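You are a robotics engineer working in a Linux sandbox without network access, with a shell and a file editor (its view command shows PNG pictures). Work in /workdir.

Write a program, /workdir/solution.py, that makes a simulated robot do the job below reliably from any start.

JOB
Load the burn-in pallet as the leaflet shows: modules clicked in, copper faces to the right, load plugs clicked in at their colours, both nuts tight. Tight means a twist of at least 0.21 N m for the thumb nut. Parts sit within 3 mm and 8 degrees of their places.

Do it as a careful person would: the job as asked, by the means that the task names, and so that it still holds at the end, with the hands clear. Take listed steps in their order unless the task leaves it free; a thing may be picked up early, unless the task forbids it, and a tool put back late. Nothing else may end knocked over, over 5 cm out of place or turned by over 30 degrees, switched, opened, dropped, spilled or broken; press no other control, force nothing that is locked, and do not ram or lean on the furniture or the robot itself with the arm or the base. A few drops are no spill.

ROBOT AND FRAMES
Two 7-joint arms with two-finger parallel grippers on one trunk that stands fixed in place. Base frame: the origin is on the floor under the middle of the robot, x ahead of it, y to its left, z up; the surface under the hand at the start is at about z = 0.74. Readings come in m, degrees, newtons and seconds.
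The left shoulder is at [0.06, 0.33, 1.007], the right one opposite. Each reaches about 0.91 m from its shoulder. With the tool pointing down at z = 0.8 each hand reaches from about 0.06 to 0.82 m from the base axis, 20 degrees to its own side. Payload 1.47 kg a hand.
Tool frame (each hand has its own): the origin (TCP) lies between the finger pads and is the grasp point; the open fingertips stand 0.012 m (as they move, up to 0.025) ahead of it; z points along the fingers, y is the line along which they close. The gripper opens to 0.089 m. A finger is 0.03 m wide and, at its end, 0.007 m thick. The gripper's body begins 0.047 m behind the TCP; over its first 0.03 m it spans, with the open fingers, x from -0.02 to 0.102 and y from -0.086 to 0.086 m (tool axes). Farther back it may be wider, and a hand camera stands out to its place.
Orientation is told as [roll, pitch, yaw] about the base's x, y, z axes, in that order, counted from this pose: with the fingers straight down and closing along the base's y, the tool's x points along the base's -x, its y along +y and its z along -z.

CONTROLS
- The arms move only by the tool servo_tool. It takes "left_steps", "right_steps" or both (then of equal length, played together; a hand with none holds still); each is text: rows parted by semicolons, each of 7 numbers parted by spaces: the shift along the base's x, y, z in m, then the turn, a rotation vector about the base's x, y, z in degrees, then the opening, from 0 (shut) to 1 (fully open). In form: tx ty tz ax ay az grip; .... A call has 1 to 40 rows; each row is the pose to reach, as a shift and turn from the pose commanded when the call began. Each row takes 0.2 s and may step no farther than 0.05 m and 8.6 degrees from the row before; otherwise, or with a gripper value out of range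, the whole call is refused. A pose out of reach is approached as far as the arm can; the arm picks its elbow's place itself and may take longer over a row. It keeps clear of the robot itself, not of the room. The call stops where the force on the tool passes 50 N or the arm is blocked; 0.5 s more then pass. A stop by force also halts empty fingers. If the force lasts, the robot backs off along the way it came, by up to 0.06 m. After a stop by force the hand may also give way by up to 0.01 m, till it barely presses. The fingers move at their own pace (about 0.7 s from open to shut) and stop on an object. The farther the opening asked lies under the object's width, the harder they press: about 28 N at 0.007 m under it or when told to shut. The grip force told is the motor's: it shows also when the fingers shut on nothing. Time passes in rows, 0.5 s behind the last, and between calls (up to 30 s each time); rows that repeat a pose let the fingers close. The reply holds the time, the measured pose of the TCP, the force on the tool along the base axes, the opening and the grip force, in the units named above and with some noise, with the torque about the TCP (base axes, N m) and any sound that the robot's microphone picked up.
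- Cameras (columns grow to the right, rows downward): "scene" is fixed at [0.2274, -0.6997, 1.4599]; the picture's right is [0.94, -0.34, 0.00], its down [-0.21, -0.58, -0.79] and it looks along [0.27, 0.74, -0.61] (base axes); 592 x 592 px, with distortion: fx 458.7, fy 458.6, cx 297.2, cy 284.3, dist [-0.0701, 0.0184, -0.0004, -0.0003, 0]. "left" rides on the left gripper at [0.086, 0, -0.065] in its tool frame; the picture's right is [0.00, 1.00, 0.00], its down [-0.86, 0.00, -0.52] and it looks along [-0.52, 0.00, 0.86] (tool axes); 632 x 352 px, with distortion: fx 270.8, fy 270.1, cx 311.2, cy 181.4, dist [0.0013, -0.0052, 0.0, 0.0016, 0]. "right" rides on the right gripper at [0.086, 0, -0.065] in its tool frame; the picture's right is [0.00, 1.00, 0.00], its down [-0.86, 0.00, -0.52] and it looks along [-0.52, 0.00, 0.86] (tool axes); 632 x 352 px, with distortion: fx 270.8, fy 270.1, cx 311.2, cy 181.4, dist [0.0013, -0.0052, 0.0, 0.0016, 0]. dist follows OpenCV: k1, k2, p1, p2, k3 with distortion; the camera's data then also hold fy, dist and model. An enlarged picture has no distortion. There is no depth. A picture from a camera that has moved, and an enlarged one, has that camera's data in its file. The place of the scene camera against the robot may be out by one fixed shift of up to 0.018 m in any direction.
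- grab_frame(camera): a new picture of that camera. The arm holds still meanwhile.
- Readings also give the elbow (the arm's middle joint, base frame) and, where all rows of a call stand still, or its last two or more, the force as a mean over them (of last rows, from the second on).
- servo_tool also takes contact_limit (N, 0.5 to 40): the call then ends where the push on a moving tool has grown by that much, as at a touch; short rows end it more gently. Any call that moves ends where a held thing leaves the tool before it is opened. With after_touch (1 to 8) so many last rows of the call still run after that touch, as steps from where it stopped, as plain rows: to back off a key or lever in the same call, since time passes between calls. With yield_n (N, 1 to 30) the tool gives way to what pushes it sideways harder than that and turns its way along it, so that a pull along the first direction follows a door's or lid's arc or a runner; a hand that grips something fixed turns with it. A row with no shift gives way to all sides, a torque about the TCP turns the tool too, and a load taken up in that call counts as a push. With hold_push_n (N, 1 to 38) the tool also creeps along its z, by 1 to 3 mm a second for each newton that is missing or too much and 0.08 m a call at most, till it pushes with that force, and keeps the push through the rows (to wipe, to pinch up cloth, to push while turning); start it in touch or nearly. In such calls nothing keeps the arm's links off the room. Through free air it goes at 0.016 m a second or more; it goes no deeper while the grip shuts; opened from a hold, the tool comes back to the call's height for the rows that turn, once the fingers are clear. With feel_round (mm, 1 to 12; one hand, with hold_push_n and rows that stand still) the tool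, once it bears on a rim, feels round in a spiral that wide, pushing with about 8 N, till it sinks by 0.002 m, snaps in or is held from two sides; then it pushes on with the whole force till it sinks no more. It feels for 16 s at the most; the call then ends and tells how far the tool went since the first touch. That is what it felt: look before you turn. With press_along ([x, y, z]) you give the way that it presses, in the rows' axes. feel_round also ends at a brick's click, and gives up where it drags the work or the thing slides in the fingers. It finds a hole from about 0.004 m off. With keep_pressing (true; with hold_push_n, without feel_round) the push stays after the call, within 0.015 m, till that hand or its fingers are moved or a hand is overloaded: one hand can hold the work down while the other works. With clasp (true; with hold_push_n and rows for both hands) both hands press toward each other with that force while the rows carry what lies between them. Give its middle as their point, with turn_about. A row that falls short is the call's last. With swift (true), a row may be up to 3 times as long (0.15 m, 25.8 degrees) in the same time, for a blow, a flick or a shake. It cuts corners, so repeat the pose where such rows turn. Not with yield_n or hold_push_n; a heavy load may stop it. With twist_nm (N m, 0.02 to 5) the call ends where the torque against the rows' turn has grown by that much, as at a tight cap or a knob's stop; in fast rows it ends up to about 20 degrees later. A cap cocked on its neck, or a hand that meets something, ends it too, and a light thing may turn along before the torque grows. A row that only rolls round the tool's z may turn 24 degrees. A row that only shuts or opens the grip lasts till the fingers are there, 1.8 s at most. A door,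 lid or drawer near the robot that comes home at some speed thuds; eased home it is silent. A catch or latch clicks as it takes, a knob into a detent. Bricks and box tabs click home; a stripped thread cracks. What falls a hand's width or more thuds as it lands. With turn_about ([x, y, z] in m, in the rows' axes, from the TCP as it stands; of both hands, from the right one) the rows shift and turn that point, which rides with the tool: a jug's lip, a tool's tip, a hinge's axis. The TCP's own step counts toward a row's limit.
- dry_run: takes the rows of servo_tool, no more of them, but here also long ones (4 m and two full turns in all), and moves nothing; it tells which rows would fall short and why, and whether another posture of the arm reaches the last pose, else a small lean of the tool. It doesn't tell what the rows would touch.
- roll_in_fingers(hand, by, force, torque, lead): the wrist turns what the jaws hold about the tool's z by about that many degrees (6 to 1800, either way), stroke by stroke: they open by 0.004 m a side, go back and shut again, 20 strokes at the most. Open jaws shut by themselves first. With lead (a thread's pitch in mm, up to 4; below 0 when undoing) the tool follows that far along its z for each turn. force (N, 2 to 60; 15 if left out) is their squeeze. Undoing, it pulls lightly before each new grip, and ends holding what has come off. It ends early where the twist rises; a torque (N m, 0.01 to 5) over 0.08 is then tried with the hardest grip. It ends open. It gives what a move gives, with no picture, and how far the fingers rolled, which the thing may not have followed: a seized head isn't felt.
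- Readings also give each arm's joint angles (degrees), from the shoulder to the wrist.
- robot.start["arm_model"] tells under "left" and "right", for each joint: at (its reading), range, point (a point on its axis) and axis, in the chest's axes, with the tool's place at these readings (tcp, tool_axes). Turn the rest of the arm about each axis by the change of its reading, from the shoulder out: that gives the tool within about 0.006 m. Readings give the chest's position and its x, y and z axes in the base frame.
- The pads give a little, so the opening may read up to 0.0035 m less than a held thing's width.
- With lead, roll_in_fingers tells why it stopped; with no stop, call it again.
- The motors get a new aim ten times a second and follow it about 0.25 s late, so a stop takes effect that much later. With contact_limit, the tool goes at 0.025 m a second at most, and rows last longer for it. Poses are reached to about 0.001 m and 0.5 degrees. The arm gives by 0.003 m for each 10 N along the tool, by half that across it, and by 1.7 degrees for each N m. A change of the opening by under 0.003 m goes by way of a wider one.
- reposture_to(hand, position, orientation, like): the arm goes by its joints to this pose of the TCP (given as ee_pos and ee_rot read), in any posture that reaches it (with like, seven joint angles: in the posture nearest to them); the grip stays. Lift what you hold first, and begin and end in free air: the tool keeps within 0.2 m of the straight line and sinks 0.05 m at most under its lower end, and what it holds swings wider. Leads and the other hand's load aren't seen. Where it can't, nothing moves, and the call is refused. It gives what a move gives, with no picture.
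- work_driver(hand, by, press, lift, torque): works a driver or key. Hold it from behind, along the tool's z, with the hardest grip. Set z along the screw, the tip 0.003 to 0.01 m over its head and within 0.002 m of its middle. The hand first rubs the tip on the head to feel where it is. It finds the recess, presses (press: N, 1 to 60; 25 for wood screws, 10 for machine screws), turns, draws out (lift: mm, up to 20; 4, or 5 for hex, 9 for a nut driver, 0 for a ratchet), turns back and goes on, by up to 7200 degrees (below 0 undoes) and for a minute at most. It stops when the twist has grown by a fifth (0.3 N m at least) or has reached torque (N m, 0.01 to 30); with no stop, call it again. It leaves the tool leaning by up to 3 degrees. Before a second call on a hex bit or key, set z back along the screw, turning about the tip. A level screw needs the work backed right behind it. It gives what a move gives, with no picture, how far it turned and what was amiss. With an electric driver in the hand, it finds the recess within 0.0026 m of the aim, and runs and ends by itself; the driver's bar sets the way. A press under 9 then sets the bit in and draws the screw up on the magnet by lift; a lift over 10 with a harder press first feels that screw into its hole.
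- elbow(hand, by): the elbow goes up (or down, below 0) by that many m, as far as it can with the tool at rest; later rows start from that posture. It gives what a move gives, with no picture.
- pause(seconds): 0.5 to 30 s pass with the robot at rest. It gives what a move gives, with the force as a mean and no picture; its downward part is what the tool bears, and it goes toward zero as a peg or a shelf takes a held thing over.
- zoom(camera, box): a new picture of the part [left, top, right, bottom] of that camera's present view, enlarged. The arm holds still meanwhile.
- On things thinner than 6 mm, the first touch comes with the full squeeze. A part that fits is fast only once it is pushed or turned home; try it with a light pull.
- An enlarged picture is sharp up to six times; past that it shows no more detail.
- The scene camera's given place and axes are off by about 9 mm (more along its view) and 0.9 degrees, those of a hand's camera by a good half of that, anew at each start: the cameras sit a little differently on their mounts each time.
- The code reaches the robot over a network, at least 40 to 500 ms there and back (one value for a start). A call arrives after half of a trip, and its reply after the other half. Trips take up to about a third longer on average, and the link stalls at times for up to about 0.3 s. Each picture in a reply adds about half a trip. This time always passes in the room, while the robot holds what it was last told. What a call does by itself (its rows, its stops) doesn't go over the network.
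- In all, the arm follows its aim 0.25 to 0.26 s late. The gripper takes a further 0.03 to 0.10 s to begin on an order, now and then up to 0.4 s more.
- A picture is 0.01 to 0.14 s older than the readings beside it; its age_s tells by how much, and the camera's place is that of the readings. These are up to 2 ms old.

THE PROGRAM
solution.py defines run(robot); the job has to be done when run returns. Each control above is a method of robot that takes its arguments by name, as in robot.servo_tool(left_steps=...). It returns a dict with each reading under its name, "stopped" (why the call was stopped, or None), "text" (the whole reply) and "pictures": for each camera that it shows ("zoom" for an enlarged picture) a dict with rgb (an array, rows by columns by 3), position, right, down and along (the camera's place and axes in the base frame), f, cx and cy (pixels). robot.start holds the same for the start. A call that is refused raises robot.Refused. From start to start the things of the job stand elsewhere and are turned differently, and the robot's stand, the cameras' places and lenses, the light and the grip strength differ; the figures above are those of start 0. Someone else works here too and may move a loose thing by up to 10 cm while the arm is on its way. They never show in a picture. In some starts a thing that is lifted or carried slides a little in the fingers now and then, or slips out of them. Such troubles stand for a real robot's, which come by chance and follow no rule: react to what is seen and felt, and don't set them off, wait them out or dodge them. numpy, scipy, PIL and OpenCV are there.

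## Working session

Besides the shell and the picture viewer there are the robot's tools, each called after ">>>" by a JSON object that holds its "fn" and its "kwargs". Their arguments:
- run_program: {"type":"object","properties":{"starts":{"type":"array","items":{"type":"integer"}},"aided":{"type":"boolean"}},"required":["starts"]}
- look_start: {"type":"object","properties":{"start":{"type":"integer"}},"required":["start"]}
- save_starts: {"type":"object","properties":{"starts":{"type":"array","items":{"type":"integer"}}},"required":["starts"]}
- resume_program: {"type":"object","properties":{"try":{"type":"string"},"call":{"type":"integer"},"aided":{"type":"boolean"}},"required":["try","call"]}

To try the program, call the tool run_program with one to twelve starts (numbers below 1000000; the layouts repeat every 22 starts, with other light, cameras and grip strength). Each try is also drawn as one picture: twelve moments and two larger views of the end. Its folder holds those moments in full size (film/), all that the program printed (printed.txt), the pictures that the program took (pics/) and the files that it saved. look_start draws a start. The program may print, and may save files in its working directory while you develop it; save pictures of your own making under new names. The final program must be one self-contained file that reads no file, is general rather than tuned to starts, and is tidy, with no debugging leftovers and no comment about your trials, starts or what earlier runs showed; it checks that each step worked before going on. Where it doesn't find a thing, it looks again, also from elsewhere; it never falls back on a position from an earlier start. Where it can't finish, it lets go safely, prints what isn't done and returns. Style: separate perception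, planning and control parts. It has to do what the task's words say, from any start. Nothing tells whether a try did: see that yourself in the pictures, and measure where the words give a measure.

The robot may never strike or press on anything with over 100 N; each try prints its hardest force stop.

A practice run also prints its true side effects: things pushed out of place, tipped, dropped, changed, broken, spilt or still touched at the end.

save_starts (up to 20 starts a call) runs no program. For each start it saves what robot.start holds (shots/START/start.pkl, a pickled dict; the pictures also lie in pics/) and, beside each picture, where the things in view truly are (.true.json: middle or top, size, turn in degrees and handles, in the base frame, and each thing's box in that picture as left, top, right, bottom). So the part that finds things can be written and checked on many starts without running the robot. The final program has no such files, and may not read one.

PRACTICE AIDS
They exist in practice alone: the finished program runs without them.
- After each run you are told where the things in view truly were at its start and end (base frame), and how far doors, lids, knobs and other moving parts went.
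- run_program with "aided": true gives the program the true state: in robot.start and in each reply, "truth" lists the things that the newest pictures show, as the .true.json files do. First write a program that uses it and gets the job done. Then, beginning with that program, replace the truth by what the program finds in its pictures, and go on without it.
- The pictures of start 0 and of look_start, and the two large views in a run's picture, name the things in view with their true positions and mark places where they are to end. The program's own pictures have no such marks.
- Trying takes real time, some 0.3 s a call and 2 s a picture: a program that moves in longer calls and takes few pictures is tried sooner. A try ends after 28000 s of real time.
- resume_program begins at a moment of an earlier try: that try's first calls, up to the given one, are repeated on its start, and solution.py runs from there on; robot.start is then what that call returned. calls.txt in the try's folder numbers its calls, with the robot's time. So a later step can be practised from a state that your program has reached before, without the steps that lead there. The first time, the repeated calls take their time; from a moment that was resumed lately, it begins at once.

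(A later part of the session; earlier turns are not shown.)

```bash
cd /workdir && ls && wc -l src/* solution.py && cat src/40_kinematics.py
```

```text
data
dev
keep
old
pics
runs
shots
solution.py
src
start0
    17 src/00_header.py
   117 src/10_geometry.py
   109 src/20_shapes.py
   162 src/21_things.py
   100 src/22_kinds.py
    33 src/23_fittings.py
   168 src/30_views.py
   128 src/32_fit.py
   205 src/34_detect.py
   134 src/35_hunt.py
   265 src/36_bench.py
    57 src/38_held.py
   109 src/40_kinematics.py
   131 src/42_grasps.py
   309 src/44_plans.py
    84 src/45_strokes.py
    78 src/46_routes.py
   163 src/50_arm.py
   115 src/52_mover.py
   125 src/54_scout.py
   270 src/56_handler.py
    98 src/58_job.py
  3019 solution.py
  5996 total
# =============================================================================
# Planning: what the arms can reach
# =============================================================================

TOOL_DOWN = np.diag([-1.0, 1.0, -1.0])
SHOULDER = {"left": np.array([0.06, 0.33, 1.007]), "right": np.array([0.06, -0.33, 1.007])}
JOINT_SIGN = {"left": np.array([-1, 1, -1, 1, -1, 1, -1]), "right": np.ones(7)}
UPPER_ARM = np.array([0.0525, 0.0, 0.293])
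FOREARM = np.array([-0.0775, 0.0, 0.3425])
WRIST_TO_TCP = np.array([-0.076, 0.0, 0.2468])
LONGEST_REACH = 0.641
JOINT_LOW = np.array([-165, -100, -165, 30, -120, -80, -160])
JOINT_HIGH = np.array([165, 105, 165, 172, 120, 160, 160])
LAST_JOINT_ANGLES = np.arange(-160.0, 161.0, 8.0)


def tool_rotation(yaw, tilt=0.0):
    """Fingers down, turned by yaw, then leaned by tilt so that the camera side rises."""
    return turn(Z_AXIS, yaw) @ turn(Y_AXIS, tilt) @ TOOL_DOWN


def _stacked_turn(axis, radians):
    i, j = ((1, 2), (2, 0), (0, 1))[axis]
    matrix = np.zeros(np.shape(radians) + (3, 3))
    matrix[..., axis, axis] = 1.0
    matrix[..., i, i] = matrix[..., j, j] = np.cos(radians)
    matrix[..., j, i] = np.sin(radians)
    matrix[..., i, j] = -np.sin(radians)
    return matrix


def excess(amount, scale):
    """The cost of going beyond a bound by an amount."""
    return (np.maximum(amount, 0) / scale) ** 2


def best_postures(hand, poses):
    """For each tool pose the easiest posture and its strain, which is infinite where there is none."""
    R = np.array([pose.R for pose in poses]) @ np.diag([-1.0, -1.0, 1.0])
    p = np.array([pose.p for pose in poses]) - SHOULDER[hand]
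    q7 = np.radians(LAST_JOINT_ANGLES)
    R6 = R[:, None] @ _stacked_turn(2, -q7)
    wrist = p[:, None] - R6 @ WRIST_TO_TCP
    reach = np.linalg.norm(wrist, axis=2)
    a, b = np.linalg.norm(UPPER_ARM), np.linalg.norm(FOREARM)
    straight = np.arctan2(UPPER_ARM[0], UPPER_ARM[2]) - np.arctan2(FOREARM[0], FOREARM[2])
    q4 = straight + np.arccos(np.clip((reach ** 2 - a * a - b * b) / (2 * a * b), -1, 1))
    in_forearm = _stacked_turn(1, -q4) @ UPPER_ARM + FOREARM
    in_wrist = np.einsum("nkij,nki->nkj", R6, wrist)
    sine = -in_wrist[..., 1] / in_forearm[..., 0]
    q5 = np.arcsin(np.clip(sine, -1, 1))
    q6 = np.arctan2(in_forearm[..., 0] * np.cos(q5), in_forearm[..., 2])
    q6 -= np.arctan2(in_wrist[..., 0], in_wrist[..., 2])
    R3 = R6 @ _stacked_turn(1, -q6) @ _stacked_turn(2, -q5) @ _stacked_turn(1, -q4)
    q1, q3 = np.arctan2(R3[..., 1, 2], R3[..., 0, 2]), np.arctan2(R3[..., 2, 1], -R3[..., 2, 0])
    q2 = np.arccos(np.clip(R3[..., 2, 2], -1, 1))
    flip = np.abs(q3) > np.pi / 2
    q = np.stack([q1 + np.pi * flip, np.where(flip, -q2, q2), q3 + np.pi * flip, q4, q5, q6, q7 + 0 * q1], axis=2)
    q = wrap(np.degrees(q))
    elbow_height = (R3 @ UPPER_ARM)[..., 2]
    elbow_up = unit(R3 @ UPPER_ARM - wrist * (np.einsum("nki,nki->nk", R3 @ UPPER_ARM, wrist) / reach ** 2)[..., None])
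    valid = (reach < LONGEST_REACH) & (np.abs(sine) < 0.98) & ((q > JOINT_LOW) & (q < JOINT_HIGH)).all(axis=2)
    valid &= (elbow_height > -0.06) & (wrist[..., 2] > -0.16)
    strain = (1 - elbow_up[..., 2]) + 0.5 * (q[..., 4] / 90) ** 2 + 0.3 * (q[..., 6] / 160) ** 4
    strain += excess(reach - 0.59, 0.033) + excess(q[..., 3] - 150, 20) + excess(-25 - q[..., 5], 25)
    heel = p + SHOULDER[hand] - WRIST_TO_TCP[2] * R[..., 2]
    from_other_arm = np.linalg.norm(heel[:, :2] - SHOULDER[hand][:2] * (1, -1), axis=1)
    strain += (excess(0.2 - heel[:, 0], 0.04) + excess(0.27 - from_other_arm, 0.05))[:, None]
    strain = np.where(valid, strain, np.inf)
    best, rows = strain.argmin(axis=1), np.arange(len(poses))
    return q[rows, best] * JOINT_SIGN[hand], strain[rows, best]


def split_rotation(R):
    """A tool rotation as a lean from straight down (a rotation vector, radians) and a spin in degrees."""
    axis = np.cross(-Z_AXIS, R[:, 2])
    lean = unit(axis) * np.arctan2(np.linalg.norm(axis), -R[2, 2])
    return lean, Pose(R=Rotation.from_rotvec(-lean).as_matrix() @ R @ TOOL_DOWN).yaw


def bearing(hand, point):
    """The direction from a shoulder to a point, in degrees."""
    x, y, _ = point - SHOULDER[hand]
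    return np.degrees(np.arctan2(y, x))


def wrist_bearing(hand, pose):
    return bearing(hand, pose.p - WRIST_TO_TCP[2] * pose.R[:, 2])


def wrist_spin(hand, pose, last_joint):
    """The tool's spin, unwrapped so that it agrees with an angle of the arm's last joint."""
    expected = wrist_bearing(hand, pose) + 180.0 - last_joint * JOINT_SIGN[hand][6]
    return expected + wrap(split_rotation(pose.R)[1] - expected)


def swing_path(hand, start, last_joint, goal):
    """Poses along a straight line, spun the way round that keeps the last joint inside its range."""
    goal_joints, strain = best_postures(hand, [goal])
    spin_from = wrist_spin(hand, start, last_joint)
    spin_to = wrist_spin(hand, goal, goal_joints[0, 6] if np.isfinite(strain[0]) else 0.0)
    lean_from, lean_to = split_rotation(start.R)[0], split_rotation(goal.R)[0]
    swing = abs(spin_to - spin_from) + np.degrees(np.linalg.norm(lean_to - lean_from))
    steps = int(np.ceil(max(swing / 8.0, start.gap(goal)[0] / 0.046, 1)))
    path = []
    for s in np.linspace(0, 1, steps + 1)[1:]:
        lean = Rotation.from_rotvec(lean_from + s * (lean_to - lean_from)).as_matrix()
        path.append(Pose(start.p + s * (goal.p - start.p), lean @ tool_rotation(spin_from + s * (spin_to - spin_from))))
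    return path
```

```bash
cd /workdir && cat src/50_arm.py src/52_mover.py
```

```text
# =============================================================================
# Control: one arm
# =============================================================================

FULL_OPENING = 0.089
FAST, STEADY, FINE = 0.047, 0.008, 0.002
ROW_TURN, CALL_ROWS, CALL_TURN = 8.2, 40, 160.0
TREMOR_BY_STEP = ((FINE, STEADY, FAST), (0.0005, 0.0009, 0.0024))
STIFFNESS, LIGHT_TOUCH = 1400.0, 3.0
WHOLE_PICTURE = [0, 0, 632, 352]


class Arm:
    """Moves one hand through absolute poses and keeps its latest readings.

    Rows count from the commanded pose, which the robot does not tell. It is tracked as the aim, with
    a doubt (m) that says how much the readings, which tremble with each move, may correct it.
    """

    def __init__(self, robot, hand):
        self.robot, self.hand, self.camera = robot, hand, Camera()
        self.reply, self.offsets, self.clicks = robot.start, [], 0
        self.aim, self.doubt, self.opening = self.reading, 0.001, FULL_OPENING

    def _read(self, name):
        return self.reply[f"{self.hand}_{name}"]

    @property
    def reading(self):
        turned = Rotation.from_euler("xyz", self._read("ee_rot"), degrees=True).as_matrix()
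        return Pose(self._read("ee_pos"), turned @ TOOL_DOWN)

    @property
    def offset(self):
        """What to add to the arm's readings so that they agree with its camera's places."""
        return self.camera.shift + (np.median(self.offsets[-25:], axis=0) if self.offsets else 0.0)

    @property
    def pose(self):
        return self.reading.shifted(self.offset)

    @property
    def target(self):
        """The pose that the arm was last told to hold."""
        return self.aim.shifted(self.offset)

    @property
    def joints(self):
        return np.array(self._read("joint angles"))

    @property
    def is_twisted(self):
        """Whether the wrist has folded over the wrong way, so that it cannot follow the usual paths."""
        return self.joints[5] < best_postures(self.hand, [self.pose])[0][0, 5] - 70

    @property
    def width(self):
        return self._read("gripper_width")

    @property
    def force(self):
        return np.array(self.reply.get(f"{self.hand}_mean force") or self._read("force"))

    @property
    def stopped(self):
        return self.reply["stopped"] or ""

    def _note(self, reply):
        """Keep a reply, and count the catches that were heard to take, less those heard to let go."""
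        self.reply, heard = reply, str(reply.get("heard", ""))
        self.clicks += heard.count("snap") + heard.count("click") - heard.count("pop")

    def _servo(self, poses, **options):
        grip = np.clip(self.opening / FULL_OPENING, 0.0, 1.0)
        rows = [(*(pose.p - self.aim.p), *rotation_vector(pose.R @ self.aim.R.T), grip) for pose in poses]
        text = "; ".join(" ".join(f"{value:.5f}" for value in row) for row in rows)
        self._note(self.robot.servo_tool(**{f"{self.hand}_steps": text}, **options))

    def _track(self, path):
        """Update the aim after a call along a path; True if the hand got to its end."""
        distance, angle = path[-1].gap(self.reading)
        if "on the row's line" in self.stopped:
            self.aim, self.doubt = nearest_on(path, self.reading.p), np.hypot(self.doubt, 0.0005)
            return False
        if self.stopped or distance > 0.012 + 2 * self.doubt or angle > 3.0:
            self.aim, self.doubt = self.reading, 0.004
            return False
        steps = [max(shift, 0.004 * degrees) for shift, degrees in map(Pose.gap, path, path[1:])]
        tremor = np.interp(max([step for step in steps if step > 1e-4][-3:], default=FAST), *TREMOR_BY_STEP)
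        trust = self.doubt ** 2 / (self.doubt ** 2 + tremor ** 2 + (np.linalg.norm(self.force) / STIFFNESS) ** 2 / 2)
        self.aim, self.doubt = path[-1].toward(self.reading, trust), np.hypot(self.doubt * np.sqrt(1 - trust), 0.0001)
        return True

    def follow(self, path, step=FAST, **options):
        """Move through the poses of a path; True if the hand arrived."""
        rows = [pose.shifted(-self.offset) for pose in path]
        while rows:
            rows = evenly_spaced([self.aim, *rows], step, ROW_TURN)
            call = list(itertools.takewhile(lambda pose: self.aim.gap(pose)[1] < CALL_TURN, rows[:CALL_ROWS]))
            rows = rows[len(call):]
            self._servo(call, **options)
            if not self._track([self.aim, *call]):
                return False
        return True

    def creep(self, path, force=LIGHT_TOUCH):
        """Move slowly through the poses of a path; False if something was met on the way."""
        return self.follow(path, 0.005, contact_limit=force)

    def jump(self, pose):
        """Go to a pose by the joints, into the easiest posture; False if the robot refuses."""
        aim = pose.shifted(-self.offset)
        angles = Rotation.from_matrix(aim.R @ TOOL_DOWN).as_euler("xyz", degrees=True)
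        try:
            self._note(self.robot.reposture_to(hand=self.hand, position=aim.p.tolist(), orientation=angles.tolist(),
                                               like=best_postures(self.hand, [pose])[0][0].tolist()))
        except self.robot.Refused:
            return False
        self.doubt = 0.0002
        return self._track([aim, aim])

    def set_fingers(self, opening):
        self.opening = opening
        self._servo([self.aim] * 2)

    def feel_round(self, force):
        """Feel for the way down past a rim, push on with a force, then ease off."""
        self._servo([self.aim] * 3, hold_push_n=force, press_along=[0, 0, -1], feel_round=4)
        if "the measured one" in self.stopped:
            self.aim, self.doubt = self.reading, 0.0007
        else:
            self.aim, self.doubt = Pose(self.reading.p - self.force / STIFFNESS, self.aim.R), 0.0015
            self.follow([Pose(self.pose.p, self.aim.R)], STEADY)

    def push(self, force):
        """Push down a short way, until a force is met."""
        self.creep([self.target.raised(-FINE * k) for k in range(1, 9)], force)

    def bear_down(self):
        """Change any pull on the load into a light push, so that opening the fingers does not lift it."""
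        self.follow([self.target.raised(min(self.force[2] - 1.5, 0.0) / STIFFNESS)], FINE / 2)

    def roll(self, degrees, torque):
        """Turn a nut along its thread; returns how far the fingers rolled, and whether they met the torque."""
        self._note(self.robot.roll_in_fingers(hand=self.hand, by=degrees, force=15, torque=torque,
                                              lead=float(np.sign(degrees)) * THREAD_PITCH))
        self.aim, self.doubt, self.opening = self.reading, 0.001, self.width
        return abs(float(self.reply.get("fingers rolled", 0.0))), "torque asked for" in self.stopped

    def twist(self, torque):
        """Turn clockwise with the hardest grip until it is met, then wind up; True once the hand holds a torque at rest."""
        self.set_fingers(0.0)
        self._servo([self.aim.turned(turn(Z_AXIS, -degrees)) for degrees in range(1, 21)], twist_nm=torque)
        for _ in range(10):
            if self._read("ft_torque")[2] < torque:
                self._servo([self.aim.turned(turn(Z_AXIS, -0.25))] * 2)
        self.aim, self.doubt = self.reading, 0.001
        return self._read("ft_torque")[2] >= torque

    def look(self):
        view = View(self.robot.zoom(camera=self.hand, box=WHOLE_PICTURE)["pictures"]["zoom"], self.camera, self.width)
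        self.offsets.append(view.tool.p - self.camera.shift - self.reading.p)
        return view
# =============================================================================
# Control: getting about
# =============================================================================


class Mishap(Exception):
    """A step did not work; the bench has to be looked at again round a point."""

    def __init__(self, what, where):
        super().__init__(what)
        self.where = np.array(where)


class Stuck(Exception):
    """The job cannot be finished."""


@dataclass
class Load:
    """A part in the fingers: its width, its pose in the tool frame, and how it looks to the hand's camera."""
    thing: Thing
    width: float
    held: Pose
    looks: Shape


class Mover:
    """Takes one hand at a time about the bench, with its load, while the other is parked."""

    def __init__(self, robot):
        self.arms = {hand: Arm(robot, hand) for hand in SHOULDER}
        self.arm = self.bench = self.load = None

    def surroundings(self):
        """The points that ride with the tool, the relief that they have to clear, and its floor."""
        arm, load = self.arm, self.load
        points = hand_points(round(max(arm.opening, arm.width), 3), round(arm.width, 3))
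        if load:
            points = np.vstack([points, load.held(part_points(load.thing.kind))])
        if not self.bench:
            return points, np.zeros(FINE_CHART.shape), ROUGH_FLOOR
        return points, self.bench.relief(ROUTE_MARGIN, without=[load.thing] if load else []), self.bench.floor

    def use(self, hand):
        if self.arm is not self.arms[hand]:
            self.park()
            self.arm = self.arms[hand]
        return self.arm

    def park(self):
        if self.arm:
            self._cross(PARKED[self.arm.hand])
            self.arm.jump(PARKED[self.arm.hand])
            self.arm = None

    def check_load(self):
        """Note where the load is now, or raise a mishap if it has left the fingers."""
        load = self.load
        if load:
            load.thing.pose = self.arm.pose * load.held
            if self.arm.width < load.width - 0.006:
                self.load = None
                self.bench.forget(load.thing)
                raise Mishap(f"the {load.thing} slipped out of the fingers", load.thing.middle)

    def _cross(self, goal):
        """Go over everything toward a pose; returns the pose reached, or None if the arm fell short."""
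        arm = self.arm
        path = plan_route(arm.hand, arm.target, arm.joints[6], goal, *self.surroundings())
        arrived = arm.follow(path + path[-1:])
        self.check_load()
        return path[-1] if arrived else None

    def go(self, goal):
        """Go to a pose in free air, feeling the way where that lies low."""
        arm = self.arm
        reached = self._cross(goal)
        if not reached or (arm.is_twisted and not self.load):
            self.park()
            reached = self.use(arm.hand) and self._cross(goal)
        if not reached or (reached.gap(goal)[0] > 0.001 and not arm.creep([goal, goal])):
            self.check_load()
            self.rise()
            raise Mishap("the way is blocked", goal.p)
        self.check_load()

    def hover(self, tool, least=HOVER):
        """Go to just above a pose."""
        self.go(hover_over(tool, *self.surroundings(), least))

    def rise(self, least=0.0):
        """Go straight up until hand and load are clear of everything."""
        start = self.arm.target
        top = hover_over(start, *self.surroundings(), least)
        self.arm.follow([start.toward(top, 0.004 / max(top.p[2] - start.p[2], 0.004)), top, top], STEADY)
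        self.check_load()

    def reach_in(self, stop):
        """Feel the way from above to a stop with the fingers open; True if they got there."""
        arm, gate, way = self.arm, stop.gate, unit(stop.way_out)
        arm.creep([gate.raised(arm.target.p[2] - gate.p[2]), gate, *(stop.tool.shifted(FINE * k * way) for k in (3, 2, 1, 0))])
        return dot(arm.pose.p - stop.tool.p, way) < 0.0035

    def withdraw(self, stop):
        """Open the fingers, draw them off the part at a stop, and rise."""
        arm, self.load = self.arm, None
        arm.set_fingers(stop.opening)
        if stop.way_out[:2].any():
            way = unit(stop.way_out)
            arm.follow([arm.target.shifted(way * max(dot(stop.gate.p - arm.target.p, way), 0.0))], STEADY)
        self.rise(HOVER)

    def look_from(self, pose):
        self.go(pose)
        return self.arm.look()
```

```bash
cd /workdir && cat src/44_plans.py src/46_routes.py
```

```text
# =============================================================================
# Planning: carrying a part from place to place
# =============================================================================

# The gap between open pad and part, the margin kept from everything else, and the cost of making do with them.
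CLEARANCES = ((0.008, 0.005, 0.0), (0.005, 0.004, 0.5), (0.003, 0.002, 1.5))
SCANT_CLEARANCE = (0.002, 0.0, 5.0)
HOVER = 0.03
LEANS = (0, -7, 7, -14, 14)
HANDY_SPOT = np.array([0.42, 0.0])
RELAY_COST, FAILURE_COST = 5.0, 2.5


@dataclass
class Stop:
    """One end of a carry: the poses of part and tool, how wide the fingers open there, and the shift that
    draws them off the part."""
    part: Pose
    tool: Pose
    opening: float
    way_out: np.ndarray

    @property
    def gate(self):
        return self.tool.shifted(self.way_out)

    def moved(self, change):
        return Stop(change * self.part, change * self.tool, self.opening, change.R @ self.way_out)


@dataclass
class Carry:
    hand: str
    grasp: Pose
    width: float
    pick: Stop
    place: Stop
    cost: float
    use: str


def sinking(points, relief, floor, level=0.9 * OVER_BENCH * MM):
    """How deep the deepest of some points lies in a relief that is nowhere lower than a level."""
    return (np.maximum(FINE_CHART.lookup(relief, points), level) + floor - points[..., 2]).max(axis=-1)


def count_near(poses, others):
    """For each pose, how many of some others lie near it."""
    p, R = np.array([pose.p for pose in poses]), np.array([pose.R for pose in poses])
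    return sum((np.linalg.norm(p - other.p, axis=1) < 0.03) & ((R * other.R).sum(axis=(1, 2)) > 2.7) for other in others)


class Site:
    """A place for a part, and what it costs to hold the part there with each grip.

    Each clearance has a relief for its margin. The fingers may close along a line that slopes by the
    sine skew at most. Tool poses near those of reaches that have failed cost more.
    """

    def __init__(self, kind, pose, reliefs, bench, fitting=None, leans=(0,), skew=0.2, clearances=CLEARANCES):
        self.kind, self.pose, self.reliefs, self.bench, self.fitting, self.skew = kind, pose, reliefs, bench, fitting, skew
        self.gaps, self.margins, self.penalties = zip(*clearances)
        self.ways = list(grid(kind.twin_poses(pose) if kind.is_round or fitting else [pose], leans))
        self.grips, self._levels = grips_of(kind), {}

    def tool(self, way, grasp):
        """The tool's pose for a grasp, leaning sideways about the fingertips if that way does."""
        pose, lean = self.ways[way]
        tool = pose * grasp
        return tool.turned(turn(np.cross(tool.R[:, 1], Z_AXIS), lean), tool(0.018 * Z_AXIS)) if lean else tool

    def opening(self, way, width, level):
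        return width + 2 * self.gaps[level] + 0.0005 * abs(self.ways[way][1])

    def way_out(self, way, grip):
        """The shift that draws the open fingers off the part, as steeply as the faces between them allow."""
        pose = self.ways[way][0]
        closing = pose.R @ grip.R[:, 1]
        if abs(closing[2]) < 0.15:
            return HOVER * Z_AXIS
        along = unit(Z_AXIS - closing[2] * closing)
        depth = (pose(self.kind.corners) @ along).max() - (pose(grip.bites) @ along).min()
        return along * np.clip(depth + 0.035, HOVER, 0.08)

    def rate(self, grasps):
        """For each hand, way and grasp the cost of strain and tilt."""
        most, easy = (self.fitting.tilt + 3, 0.7 * self.fitting.tilt + 3) if self.fitting else (72, 50)
        upward = np.array([pose.R[2] for pose, _ in self.ways])
        skews = np.abs(upward @ np.array([grasp.R[:, 1] for grasp in grasps]).T)
        tilts = np.degrees(np.arccos(np.clip(-upward @ np.array([grasp.R[:, 2] for grasp in grasps]).T, -1, 1)))
        chosen = np.argwhere((skews < self.skew) & (tilts < most))
        tools = [self.tool(way, grasps[index]) for way, index in chosen]
        extra = (tilts / easy) ** 2 + (skews / 0.35) ** 2 + np.array([(lean / 8) ** 2 for _, lean in self.ways])[:, None]
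        rise = HOVER + (self.fitting.entry * MM if self.fitting else HOVER)
        costs = {hand: np.full(tilts.shape, np.inf) for hand in SHOULDER}
        for hand in SHOULDER if tools else ():
            strain = best_postures(hand, [tool.raised(rise) for tool in tools])[1]
            strain = np.where(strain < (2.0 if self.fitting else 4.0), strain, np.inf)
            costs[hand][tuple(chosen.T)] = strain + FAILURE_COST * count_near(tools, self.bench.failed_reaches)
        return {hand: cost + extra for hand, cost in costs.items()}

    @cached_property
    def strains(self):
        return self.rate([grip.grasp() for grip in self.grips])

    def levels(self, way, grip):
        """For each bite the widest of the clearances that leaves the hand room."""
        if (way, grip) not in self._levels:
            tool = self.tool(way, grip.grasp())
            shifts = (grip.bites - grip.bites[0]) @ (tool.R @ grip.R.T).T
            levels, way_out = np.full(len(shifts), len(self.gaps)), self.way_out(way, grip)
            for level in reversed(range(len(self.gaps))):
                left = levels == level + 1
                if not left.any():
                    break
                points = tool(hand_points(self.opening(way, grip.width, level), grip.width))
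                if way_out[:2].any():
                    points = np.vstack([points + share * way_out for share in (0, 0.15, 0.4, 1)])
                levels[left] -= sinking(points + shifts[left, None], self.reliefs[self.margins[level]], self.bench.floor) < 0
            self._levels[way, grip] = levels
        return self._levels[way, grip]

    def options(self, grip, strains):
        """For each bite of a grip the least cost, and the way that gives it."""
        penalties = np.array([*self.penalties, np.inf])
        costs = np.full((len(self.ways), len(grip.bites)), np.inf)
        for way in np.argsort(strains)[:14]:
            if strains[way] + grip.costs[0] < (costs + grip.costs).min() + 0.5:
                costs[way] = strains[way] + penalties[self.levels(way, grip)]
        return costs.min(axis=0), costs.argmin(axis=0)

    def stop(self, way, grip, bite):
        opening = self.opening(way, grip.width, self.levels(way, grip)[bite])
        return Stop(self.ways[way][0], self.tool(way, grip.grasp(bite)), opening, self.way_out(way, grip))

    def stop_for(self, hand, grasp, width):
        """The best stop for a part that is already held, or None."""
        grip = Grip(grasp.R, grasp.p[None], np.zeros(1), width)
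        costs, ways = self.options(grip, self.rate([grasp])[hand][:, 0])
        return self.stop(ways[0], grip, 0) if np.isfinite(costs[0]) else None


def carry_bounds(start, end):
    """The least that each hand and grip could cost between two sites, in rising order."""
    uses = ("fit",) if end.fitting else ("fit", "carry")
    own = np.array([grip.costs[0] if grip.use in uses else np.inf for grip in start.grips])
    bounds = {hand: own + start.strains[hand].min(axis=0) + end.strains[hand].min(axis=0) for hand in SHOULDER}
    return sorted((bound[index], hand, index) for hand, bound in bounds.items() for index in np.flatnonzero(bound < np.inf))


def plan_carry(start, end, limit=np.inf):
    """The cheapest carry between two sites that costs less than a limit, or None."""
    best = None
    for bound, hand, index in carry_bounds(start, end):
        if bound >= limit:
            break
        grip = start.grips[index]
        picks, pick_ways = start.options(grip, start.strains[hand][:, index])
        if (grip.costs + picks).min() >= limit:
            continue
        places, place_ways = end.options(grip, end.strains[hand][:, index])
        costs = grip.costs + picks + places
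        bite = costs.argmin()
        if costs[bite] < limit:
            limit = costs[bite]
            stops = start.stop(pick_ways[bite], grip, bite), end.stop(place_ways[bite], grip, bite)
            best = Carry(hand, grip.grasp(bite), grip.width, *stops, limit, "fit" if end.fitting else "carry")
    return best


def turns_to_go(kind, R):
    """How many quarter turns in the fingers it takes to stand a part upright."""
    if any((R @ twin)[2, 2] > 0.5 for twin in kind.twins):
        return 0
    level_pinch = kind.is_round or any(pinch.axis != 2 and abs(R[2, pinch.axis]) < 0.5 for pinch in PINCHES[kind])
    return 1 if abs(R[2, 2]) < 0.5 and level_pinch else 2


class Planner:
    """Plans for one part, among all else that is on the bench."""

    def __init__(self, bench, thing):
        self.bench, self.thing, self.kind = bench, thing, thing.kind
        self.reliefs = {margin: bench.relief(margin, without=[thing]) for _, margin, _ in (*CLEARANCES, SCANT_CLEARANCE)}

    def site(self, pose, **options):
        return Site(self.kind, pose, self.reliefs, self.bench, **options)

    def start(self, leans=LEANS, clearances=CLEARANCES):
        """The site where the part lies now."""
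        return self.site(self.thing.pose, leans=leans, skew=0.2 if self.kind.is_round else 0.75, clearances=clearances)

    def seat(self, x):
        fitting = FITTINGS[self.kind]
        return self.site(self.bench.pallet.pose * fitting.seat(x), fitting=fitting)

    def spare_sites(self, near, rests):
        """Sites on the bare bench, spread out round a point, where the part can be set down."""
        room, points = self.bench.free_spots(without=[self.thing]), CHART.points()
        merit = np.minimum(room, 0.08) - 0.12 * np.linalg.norm(points - near[:2], axis=2)
        merit[(room < 0.04) | (points[..., 0] < 0.3) | (points[..., 0] > 0.68)] = -np.inf
        outline = part_points(self.kind)
        for _ in range(7):
            spot = points[np.unravel_index(merit.argmax(), merit.shape)]
            merit[np.linalg.norm(points - spot, axis=2) < 0.12] = -np.inf
            for rest in rests:
                for yaw in range(0, 360, 360 if self.kind.is_round and abs(rest[2, 2]) > 0.5 else 30):
                    pose = self.kind.resting(rest, *spot, self.bench.floor, yaw)
                    if CHART.lookup(room, pose(outline)).min() > 0.02:
                        yield self.site(pose)

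    def direct(self, x, limit=np.inf):
        return plan_carry(self.start(leans=[0]), self.seat(x), limit)

    def relay(self, x, limit=np.inf):
        """The first leg of the cheapest way to a seat over a spare site, at the cost of both legs; or None."""
        if limit < RELAY_COST + 4:
            return None
        start, end, best = self.start(), self.seat(x), None
        rests = self.kind.rests if turns_to_go(self.kind, self.thing.pose.R) > 1 else self.kind.rests[:1]
        sites = self.spare_sites((self.thing.middle[:2] + end.pose.p[:2] + 2 * HANDY_SPOT) / 4, rests)
        bounds = [(site, carry_bounds(start, site), carry_bounds(site, end)) for site in sites]
        bounds = [(first[0][0] + second[0][0], first[0][0], site) for site, first, second in bounds if first and second]
        for bound, first_bound, site in sorted(bounds, key=lambda entry: entry[0])[:25]:
            second = plan_carry(site, end, limit - RELAY_COST - first_bound) if bound + RELAY_COST < limit else None
            first = second and plan_carry(start, site, limit - RELAY_COST - second.cost)
            if first:
                first.cost += second.cost + RELAY_COST
                best, limit = first, first.cost - 0.3
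        return best

    def slide(self, x, limit=np.inf):
        """The cheapest way to pull the part over the bench to where it can be lifted into a seat; or None."""
        if limit < RELAY_COST or all(grip.use != "slide" for grip in grips_of(self.kind)):
            return None
        start, end, best = self.start(), self.seat(x), None
        room = self.bench.free_spots(without=[self.thing])
        outline = self.thing.pose(part_points(self.kind))
        least_room = min(CHART.lookup(room, outline).min(), 0.012)
        pulls = [(strains[way, index] + start.grips[index].costs[0], hand, way, start.grips[index])
                 for hand, strains in start.strains.items() for way, index in np.argwhere(strains < np.inf)]
        pulls = [pull for pull in sorted(pulls, key=lambda pull: pull[0]) if start.levels(*pull[2:])[0] < len(CLEARANCES)]
        for shift in map(np.array, grid(np.arange(-0.09, 0.02, 0.015), np.arange(-0.12, 0.121, 0.04), [0])):
            if not pulls or CHART.lookup(room, outline + np.linspace(0, 1, 12)[:, None, None] * shift).min() < least_room:
                continue
            own = RELAY_COST - 2 + 5 * np.linalg.norm(shift)
            site = self.site(self.thing.pose.shifted(shift), leans=LEANS)
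            for cost, hand, way, grip in pulls[:4]:
                if site.levels(way, grip)[0] < len(CLEARANCES):
                    second = plan_carry(self.site(site.pose), end, limit - cost - own)
                    if second:
                        limit = cost + own + second.cost
                        stops = start.stop(way, grip, 0), site.stop(way, grip, 0)
                        best = Carry(hand, grip.grasp(), grip.width, *stops, limit, "slide")
                    break
        return best

    def improvement(self, x, limit):
        """As a last resort, a carry that leaves the part handier and nearer to upright; or None.

        It makes do with scant room, except at every third try, when a nudge gets its turn.
        """
        if limit < np.inf:
            return None
        makes_do = self.bench.misses_near(self.thing) % 3 < 2
        start = self.start(clearances=(*CLEARANCES, SCANT_CLEARANCE) if makes_do else CLEARANCES)
        for turns in range(turns_to_go(self.kind, self.thing.pose.R) + 1):
            rests = [rest for rest in self.kind.rests if turns_to_go(self.kind, rest) == turns]
            best = None
            for site in itertools.islice(self.spare_sites(HANDY_SPOT, rests), 60):
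                best = plan_carry(start, site, best.cost - 0.3 if best else np.inf) or best
            if best:
                return best
        return None

    def set_down(self, hand, grasp, width):
        """A stop on the bare bench for the part as it is held now, or None. If need be, it is left to tip over."""
        for rest in (*self.kind.rests, self.thing.pose.R):
            for site in self.spare_sites((self.thing.middle[:2] + HANDY_SPOT) / 2, [rest]):
                stop = site.stop_for(hand, grasp, width)
                if stop:
                    return stop
        return None

    def revisit(self):
        """A way to take hold of a part again in its seat, or None."""
        site = self.site(self.thing.pose, fitting=FITTINGS[self.kind])
        return plan_carry(site, site)


def plan_next(bench, things, x):
    """Which of some parts to take next toward a seat, and its carry; or None."""
    planners = [Planner(bench, thing) for thing in sorted(things, key=lambda thing: np.linalg.norm(thing.middle[:2] - HANDY_SPOT))]
    chosen, best = None, None
    for method in (Planner.direct, Planner.slide, Planner.relay, Planner.improvement):
        for planner in planners if not best or method is Planner.direct else [chosen]:
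            carry = method(planner, x, best.cost if best else np.inf)
            if carry:
                chosen, best = planner, carry
    return best and (chosen.thing, best)


def next_seat(bench, kind):
    """The seat to fill next, and the colour of its part if that has one. Far seats come first."""
    empty = bench.empty_seats(kind)
    if kind is PLUG:
        return next((bench.sockets[colour], colour) for colour in COLOURS if bench.sockets[colour] in empty)
    supply = np.mean([thing.middle for thing in bench.loose(kind)] or [bench.pallet.middle], axis=0)
    return max(empty, key=lambda x: np.linalg.norm(bench.pallet.pose(FITTINGS[kind].seat(x).p) - supply)), ""
# =============================================================================
# Planning: routes and viewpoints
# =============================================================================

ROUTE_MARGIN, SAFE_LEVEL = 0.014, 0.12
PARKED = {"left": Pose((0.30, 0.55, 1.06), tool_rotation(215)), "right": Pose((0.30, -0.55, 1.06), tool_rotation(145))}
SWEEP_LANES = {"left": (0.47, 0.17), "right": (-0.42, -0.12)}
SWEEP_STATIONS, SWEEP_HEIGHT = ((0.50, 12), (0.59, 31), (0.74, 31)), 1.08
ABOVE_FINGERS = 0.13


def inward(hand, point):
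    """The level direction from a point toward a shoulder."""
    return unit((SHOULDER[hand] - point) * (1, 1, 0))


def hover_over(tool, points, relief, floor, least):
    """The pose above a tool pose where all the points that ride with the tool clear a relief."""
    return tool.raised(max(least, sinking(tool(points), relief, floor) + 0.005))


def plan_route(hand, start, last_joint, goal, points, relief, floor):
    """A path for the points that ride with the tool: up, and across to above the goal.

    It passes over all that could stand on the bench, where the arm reaches that high.
    """
    allowed = max(0.0, *(sinking(pose(points), relief, floor) for pose in (start, goal)))
    routes = []
    for level, pull in grid((SAFE_LEVEL, SAFE_LEVEL / 2), (0.0, 0.05, 0.12, 0.2)):
        first, last = (pose.shifted(pull * inward(hand, pose.p)) for pose in (start, goal))
        across = [first, *swing_path(hand, first, last_joint, last)]
        height = max(pose.p[2] + sinking(pose(points), relief, floor, level) for pose in across)
        across = [pose.raised(max(height - pose.p[2], 0.0)) for pose in across]
        ends = evenly_spaced([start, across[0]], 0.02, 8.0) + evenly_spaced([across[-1], goal], 0.02, 8.0)
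        depth = max(sinking(pose(points), relief, floor) for pose in ends) - allowed
        beyond = np.isinf(best_postures(hand, across + ends)[1]).any()
        detour = max(height - floor - 0.2, 0.0) + pull / 2 + SAFE_LEVEL - level
        routes.append((100 * max(depth, 0.0) + beyond + detour, len(routes), [across[0], *across]))
        if routes[-1][0] < 0.025:
            break
    return min(routes)[2]


def sweep_poses(hand):
    """Tool poses from which a camera sees its half of the bench."""
    for y, stations in zip(SWEEP_LANES[hand], (SWEEP_STATIONS, SWEEP_STATIONS[::-1])):
        for x, tilt in stations:
            R = tool_rotation(180, tilt)
            yield Pose((x, y, SWEEP_HEIGHT) - R @ NOMINAL_CAMERA.p, R)


def calibration_poses(hand, pallet):
    """Tool poses from which a camera sees the pallet from different sides."""
    middle = pallet(BOARD_TOP * MM * Z_AXIS)
    for swing, tilt, distance in ((0, 31, 0.26), (80, 5, 0.27), (0, -10, 0.25), (-80, 5, 0.27)):
        pose = viewing_pose(middle, distance, bearing(hand, middle) + 180 + swing, tilt)
        poses = [pose.shifted(pull * inward(hand, middle)) for pull in np.arange(0, 0.14, 0.012)]
        easy = np.flatnonzero(best_postures(hand, poses)[1] < 1.5)
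        yield poses[easy[0] if len(easy) else -1]


def viewpoints(hand, point, distance, count, variant, points, relief, floor):
    """Tool poses from which a camera faces a point, from directions as different as the arm allows.

    Each variant begins with another direction.
    """
    ways = [*grid((31, 44, 10), (0, -40, 40, -80, 80)), *grid([55], (0, -30, 30))]
    for pull in np.arange(0, 0.6, 0.04):
        target = point + pull * unit((HANDY_SPOT[0], SHOULDER[hand][1], point[2]) - point)
        poses = [viewing_pose(target, distance, bearing(hand, target) + 180 + swing, tilt, ABOVE_FINGERS) for tilt, swing in ways]
        poses = [pose.raised(max(sinking(pose(points), relief, floor, SAFE_LEVEL), 0.0)) for pose in poses]
        poses = [pose for pose, strain in zip(poses, best_postures(hand, poses)[1]) if strain < 2.0]
        if len(poses) > 2 * count:
            break
    eyes, chosen = np.array([pose(NOMINAL_CAMERA.p) for pose in poses]), [7 * variant % len(poses)]
    while len(chosen) < count:
        chosen.append(np.linalg.norm(eyes[:, None] - eyes[chosen], axis=2).min(axis=1).argmax())
    return [poses[index] for index in chosen]
```

```bash
cd /workdir && cat src/56_handler.py src/58_job.py
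```

```text
# =============================================================================
# Control: handling a part
# =============================================================================

AS_PLANNED, UNSEEN_SLIDE = 0.004, 0.002
SEATED, NEARLY_SEATED = 0.002, 0.012
TIGHTENING_TORQUE, PROOF_TORQUE = 0.3, 0.28
PRESSING_FORCE, NUDGING_FORCE = 3.5, 8.0


class Handler:
    """Picks parts up, and puts them into their seats or down on the bench."""

    def __init__(self, mover, scout):
        self.mover, self.scout = mover, scout

    @property
    def bench(self):
        return self.mover.bench

    @property
    def arm(self):
        return self.mover.arm

    def run(self, thing, carry, x):
        """Do one carry, toward the seat at x. A reach that fails is noted, so that the next plan tries another."""
        try:
            pick = self.take_hold(thing, carry)
            if pick:
                self.deliver(thing, pick, carry, x)
        except Mishap:
            self.bench.failed_reaches.append((carry.place if self.mover.load else carry.pick).tool)
            raise

    def deliver(self, thing, pick, carry, x):
        if carry.use == "slide":
            self.slide(carry)
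        elif thing.kind is NUT and self.bench.is_in_seat(thing) and self.is_fast():
            self.let_go(pick, self.bench.pallet)
        else:
            self.mover.rise(0.02)
            if carry.use == "fit":
                self.fit(carry.place, x)
            else:
                self.set_down(carry.place)

    def lose(self, thing, what):
        """Give up on where a thing is: it has to be found anew."""
        self.bench.give_up(thing)
        raise Mishap(what, thing.middle)

    def nudge(self, thing):
        """Shift a part that cannot be picked up as it lies, and give up on where it is."""
        if stroke := Nudger(self.bench, thing).plan():
            self.bench.failed_reaches += [stroke.heading, stroke.start]
            arm = self.mover.use(stroke.hand)
            arm.opening = 0.0
            self.mover.hover(stroke.start)
            self.scout.sight(thing, [arm.look()])
            if self.lower(stroke.start, FINE * np.arange(3, -12 if stroke.presses else -1, -1)) < LEAST_DEPTH:
                start = arm.target.raised(-stroke.presses * PRESSING_FORCE / STIFFNESS)
                arm.follow([start], FINE)
                arm.creep([start.shifted(stroke.shift)] * 2, NUDGING_FORCE)
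                arm.follow([arm.target.shifted(FINE * (Z_AXIS if stroke.presses else -unit(stroke.shift)))], FINE)
            self.mover.rise(HOVER)
        self.lose(thing, f"the {thing} could not be picked up as it lay")

    def take_hold(self, thing, carry):
        """Shut the fingers on a part; returns the stop, or None if the part lies too far from where it was planned for."""
        mover, before = self.mover, thing.pose
        if thing.kind is BAR:
            self.scout.sight(thing, self.scout.look_round(thing.middle, 2))
        arm = mover.use(carry.hand)
        arm.opening = carry.pick.opening
        mover.hover(carry.pick.moved(thing.pose * before.inverse()).gate, 0.0)
        self.scout.sight(thing, [arm.look()])
        if farthest_move(thing.kind, before, thing.pose) > AS_PLANNED:
            return None
        pick = carry.pick.moved(thing.pose * before.inverse())
        if not mover.reach_in(pick):
            mover.withdraw(pick)
            self.lose(thing, f"the hand met something on its way to the {thing}")
        arm.set_fingers(0.0)
        view = arm.look()
        if abs(arm.width - carry.width) > 0.003:
            mover.withdraw(pick)
            self.lose(thing, f"the fingers missed the {thing}")
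        held = squared_by_pads(carry.grasp.inverse(), view.tool.inverse() * pick.part)
        thing.holder, mover.load = None, Load(thing, arm.width, held, learn_looks(thing.kind, held, view))
        return pick

    def look_at_load(self):
        """Take a picture, and note how the load has slid in the fingers; returns the picture."""
        load, view = self.mover.load, self.arm.look()
        load.held = pose_in_fingers(load.looks, load.held, view)
        self.mover.check_load()
        return view

    def line_up(self, stop, x=None):
        """Hover over a stop, on the bench or in the seat at x; returns it as load and pallet now are."""
        mover, load, pallet = self.mover, self.mover.load, self.bench.pallet
        kind = load.thing.kind
        height = HOVER if x is None else (FITTINGS[kind].entry + 10) * MM
        for _ in range(5):
            before = pallet.pose
            mover.hover(stop.tool, height)
            view = self.look_at_load()
            if x is not None and not self.bench.follow_pallet([view]):
                self.scout.find_pallet()
                mover.hover(stop.tool, height)
            part = pallet.pose * before.inverse() * stop.part
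            tool = part * load.held.inverse()
            if farthest_move(kind, stop.tool * load.held, part) < AS_PLANNED and tool.gap(stop.tool)[1] < 3:
                return Stop(part, tool, stop.opening, stop.way_out)
            planner = Planner(self.bench, load.thing)
            site = planner.site(part) if x is None else planner.seat(x)
            stop = site.stop_for(self.arm.hand, load.held.inverse(), load.width)
            if not stop:
                break
        raise Mishap(f"the {load.thing} cannot be put down as it is held", load.thing.middle)

    def let_go(self, stop, holder=None):
        thing = self.mover.load.thing
        thing.pose, thing.holder = stop.part, holder
        self.mover.withdraw(stop)

    def lower(self, tool, levels):
        """Lower the load over a tool pose through some levels, until it touches; returns how far above the pose it stops."""
        arm = self.arm
        start = arm.target.p[2] - tool.p[2]
        arm.creep([tool.raised(level) for level in (start, *(level for level in levels if level < start))])
        self.mover.check_load()
        return arm.pose.p[2] - tool.p[2]

    def set_down(self, stop):
        thing, stop = self.mover.load.thing, self.line_up(stop)
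        if self.lower(stop.tool, FINE * np.arange(3, -10, -1)) > NEARLY_SEATED:
            self.mover.rise(HOVER)
            raise Mishap(f"the {thing} met something on its way down", stop.part.p)
        self.let_go(stop)

    def slide(self, carry):
        arm, thing = self.arm, self.mover.load.thing
        start, shift = arm.target, carry.place.part.p - carry.pick.part.p
        arm.creep([start.raised(0.001), start.raised(0.001).shifted(shift), start.shifted(shift)], force=8.0)
        self.let_go(replace(carry.place, part=thing.pose.shifted((arm.target.p - start.p) * (1, 1, 0))))

    def fit(self, stop, x):
        """Put the load into the seat at x, and see that it is there.

        Further tries aim a little to either side, as the load may have slid along the pads without showing it.
        """
        thing = self.mover.load.thing
        fitting = FITTINGS[thing.kind]
        for aside in (0.0, UNSEEN_SLIDE, -UNSEEN_SLIDE):
            stop = self.line_up(stop, x)
            left = self.insert(stop.tool.shifted(aside * unit(np.cross(stop.tool.R[:, 1], Z_AXIS))), fitting)
            if left < min(NEARLY_SEATED, fitting.entry * MM / 2):
                break
            self.mover.rise(fitting.entry * MM)
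        else:
            raise Mishap(f"the {thing} does not go in", thing.middle)
        if fitting.clicks:
            self.arm.bear_down()
        is_home = self.screw_on() if fitting.thread else left < SEATED
        self.let_go(replace(stop, part=stop.part.raised(-fitting.thread * MM)), self.bench.pallet)
        if not (is_home and (fitting.clicks or self.scout.sees(thing))):
            self.lose(thing, f"the {thing} is not in its seat")

    def insert(self, tool, fitting):
        """Lower the load into its seat, feeling for the way in where it bears on a rim.

        Returns how far it stays above the seat: nothing once it has clicked, and all the way if it should have.
        """
        arm, clicks, entry = self.arm, self.arm.clicks, fitting.entry * MM
        steps = FINE * np.arange(3, -5, -1)
        levels = [*(level for level in entry + steps[:6] if level > steps[0]), *steps]
        left = self.lower(tool, levels)
        for _ in range(3):
            if arm.clicks > clicks or left < SEATED:
                break
            arm.feel_round(fitting.push)
            self.mover.check_load()
            before, left = left, arm.pose.p[2] - tool.p[2]
            if arm.clicks <= clicks and left > SEATED:
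                left = self.lower(arm.target.raised(-left), levels)
            if left > before - 0.001:
                break
        if not fitting.clicks:
            return left
        if arm.clicks <= clicks and left < SEATED:
            arm.push(fitting.push)
        return 0.0 if arm.clicks > clicks else entry

    def is_fast(self):
        """Try the load with a light pull."""
        start = self.arm.target
        held_back = not self.arm.creep([start.raised(0.001 * k) for k in range(1, 7)], force=2.5)
        self.arm.creep([start])
        return held_back

    def run_down(self, degrees):
        """Turn the nut between the fingers by so much at most; returns how far until it got tight, or None."""
        turned = 0.0
        while degrees - turned > 30:
            rolled, tight = self.arm.roll(min(degrees - turned, 1800), TIGHTENING_TORQUE)
            turned += max(rolled, 90)
            if tight:
                return turned
        return None

    def screw_on(self):
        """Screw the load down its stud; True if it got tight there. A nut that binds on the way is taken off again."""
        thread, nut = 360 * FITTINGS[NUT].thread / THREAD_PITCH, self.mover.load.thing
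        turned = self.run_down(thread + 720)
        if turned and turned < thread / 2:
            self.arm.roll(-turned - 540, 2 * TIGHTENING_TORQUE)
            self.arm.set_fingers(0.0)
            if not self.is_fast():
                self.mover.rise(HOVER)
                raise Mishap(f"the {nut} binds on its thread", nut.middle)
            return False
        return turned is not None

    def prove_tight(self):
        """Turn the nut between the fingers until it stands the proof torque; True if it does."""
        return self.arm.twist(PROOF_TORQUE) or (self.run_down(1440) is not None and self.arm.twist(PROOF_TORQUE))

    def push_home(self, fitting):
        """Push the part between the fingers down; True if it clicks."""
        arm, clicks = self.arm, self.arm.clicks
        arm.set_fingers(0.0)
        arm.push(fitting.push)
        arm.bear_down()
        return arm.clicks > clicks

    def secure(self, thing):
        """Take hold of a seated part again, and turn it tight or push it home; True if that worked."""
        carry, pallet = Planner(self.bench, thing).revisit(), self.bench.pallet
        if not carry:
            return False
        before, arm = pallet.pose, self.mover.use(carry.hand)
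        arm.opening = carry.pick.opening
        self.mover.hover(carry.pick.tool)
        if not self.bench.follow_pallet([arm.look()]):
            self.scout.find_pallet()
            return False
        stop = carry.pick.moved(pallet.pose * before.inverse())
        done = self.mover.reach_in(stop) and (self.prove_tight() if thing.kind is NUT else self.push_home(FITTINGS[thing.kind]))
        self.mover.withdraw(stop)
        self.bench.failed_reaches += [stop.tool] * (not done)
        return done

    def free_hand(self):
        """Put whatever is held down, on the bare bench if it can be, and forget it; returns where it was left."""
        mover, load = self.mover, self.mover.load
        if not load:
            return []
        for _ in range(3):
            stop = mover.load and Planner(self.bench, load.thing).set_down(self.arm.hand, load.held.inverse(), load.width)
            if stop:
                try:
                    self.set_down(stop)
                except Mishap:
                    self.bench.failed_reaches.append(stop.tool)
        if mover.load:
            self.arm.creep([self.arm.target.raised(self.bench.floor - self.arm.target.p[2])])
            self.let_go(Stop(self.arm.pose * load.held, self.arm.pose, load.width + 0.01, HOVER * Z_AXIS))
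        self.bench.forget(load.thing)
        return [load.thing.middle]
# =============================================================================
# Control: the job
# =============================================================================

SPARE_ATTEMPTS = 20


class Job:
    """The steps of the leaflet, in their order."""

    def __init__(self, robot):
        self.mover = Mover(robot)
        self.scout = Scout(self.mover)
        self.handler = Handler(self.mover, self.scout)
        self.doubts, self.tight = [], []

    @property
    def bench(self):
        return self.mover.bench

    @property
    def missing_clicks(self):
        """How many seated parts have been heard to come out of their catch again."""
        return len(self.bench.seated(MODULE, PLUG)) - sum(arm.clicks for arm in self.mover.arms.values())

    def do(self):
        for arm in self.mover.arms.values():
            arm.jump(PARKED[arm.hand])
        self.scout.survey()
        for kind in PARTS:
            self.load_all(kind)
            if kind is MODULE:
                self.click_in(MODULE)
        for nut in self.bench.seated(NUT):
            self.tight += [nut] * any(self.attempt(NUT, self.handler.secure, nut) for _ in range(4))
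        self.click_in(PLUG)

    def attempt(self, kind, action, *arguments):
        """Do something with a kind of part, after clearing up any mishap before it; None if there is a new one."""
        try:
            self.doubts += self.handler.free_hand()
            while self.doubts:
                point = self.doubts[-1]
                self.doubts = [other for other in self.doubts if np.linalg.norm((other - point)[:2]) > LOOK_REACH / 3]
                self.scout.refresh(point, kind)
            return action(*arguments)
        except Mishap as mishap:
            print(f"Trouble: {mishap}.")
            self.doubts.append(mishap.where)
            return None

    def load_all(self, kind):
        for _ in range(2 * PARTS[kind] + SPARE_ATTEMPTS):
            if self.attempt(kind, self.advance, kind):
                return
        raise Stuck(f"a {kind.name} cannot be brought to its seat")

    def advance(self, kind):
        """Bring a part into the next seat, or nearer to it, first any that lies on the pallet; True once all seats are filled."""
        if not self.bench.empty_seats(kind):
            return True
        x, colour = next_seat(self.bench, kind)
        things = self.bench.loose(kind, colour)
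        if not things:
            self.scout.find(kind, colour)
            return False
        things = list(filter(self.bench.is_on_pallet, things)) or things
        if plan := plan_next(self.bench, things, x):
            self.handler.run(*plan, x)
        else:
            self.handler.nudge(min(things, key=self.bench.misses_near))
        return False

    def click_in(self, kind):
        """Push the seated parts of a kind home once more, as long as a click is missing."""
        for thing in 2 * self.bench.seated(kind)[::-1]:
            if self.missing_clicks > 0:
                self.attempt(kind, self.handler.secure, thing)

    def not_done(self):
        if not self.bench:
            return ["everything"]
        left = [f"{len(self.bench.empty_seats(kind))} x {kind.name}" for kind in PARTS if self.bench.empty_seats(kind)]
        return left + ["clicking a part in"] * (self.missing_clicks > 0) + ["tightening the nuts"] * (len(self.tight) < PARTS[NUT])

    def finish(self):
        self.handler.free_hand()
        self.mover.park()


def run(robot):
    job = Job(robot)
    for stage in (job.do, job.finish):
        try:
            stage()
        except Exception as trouble:
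            print(f"Stopped: {trouble}.")
    print(f"Not done: {', '.join(job.not_done())}." if job.not_done() else "The pallet is loaded.")
```

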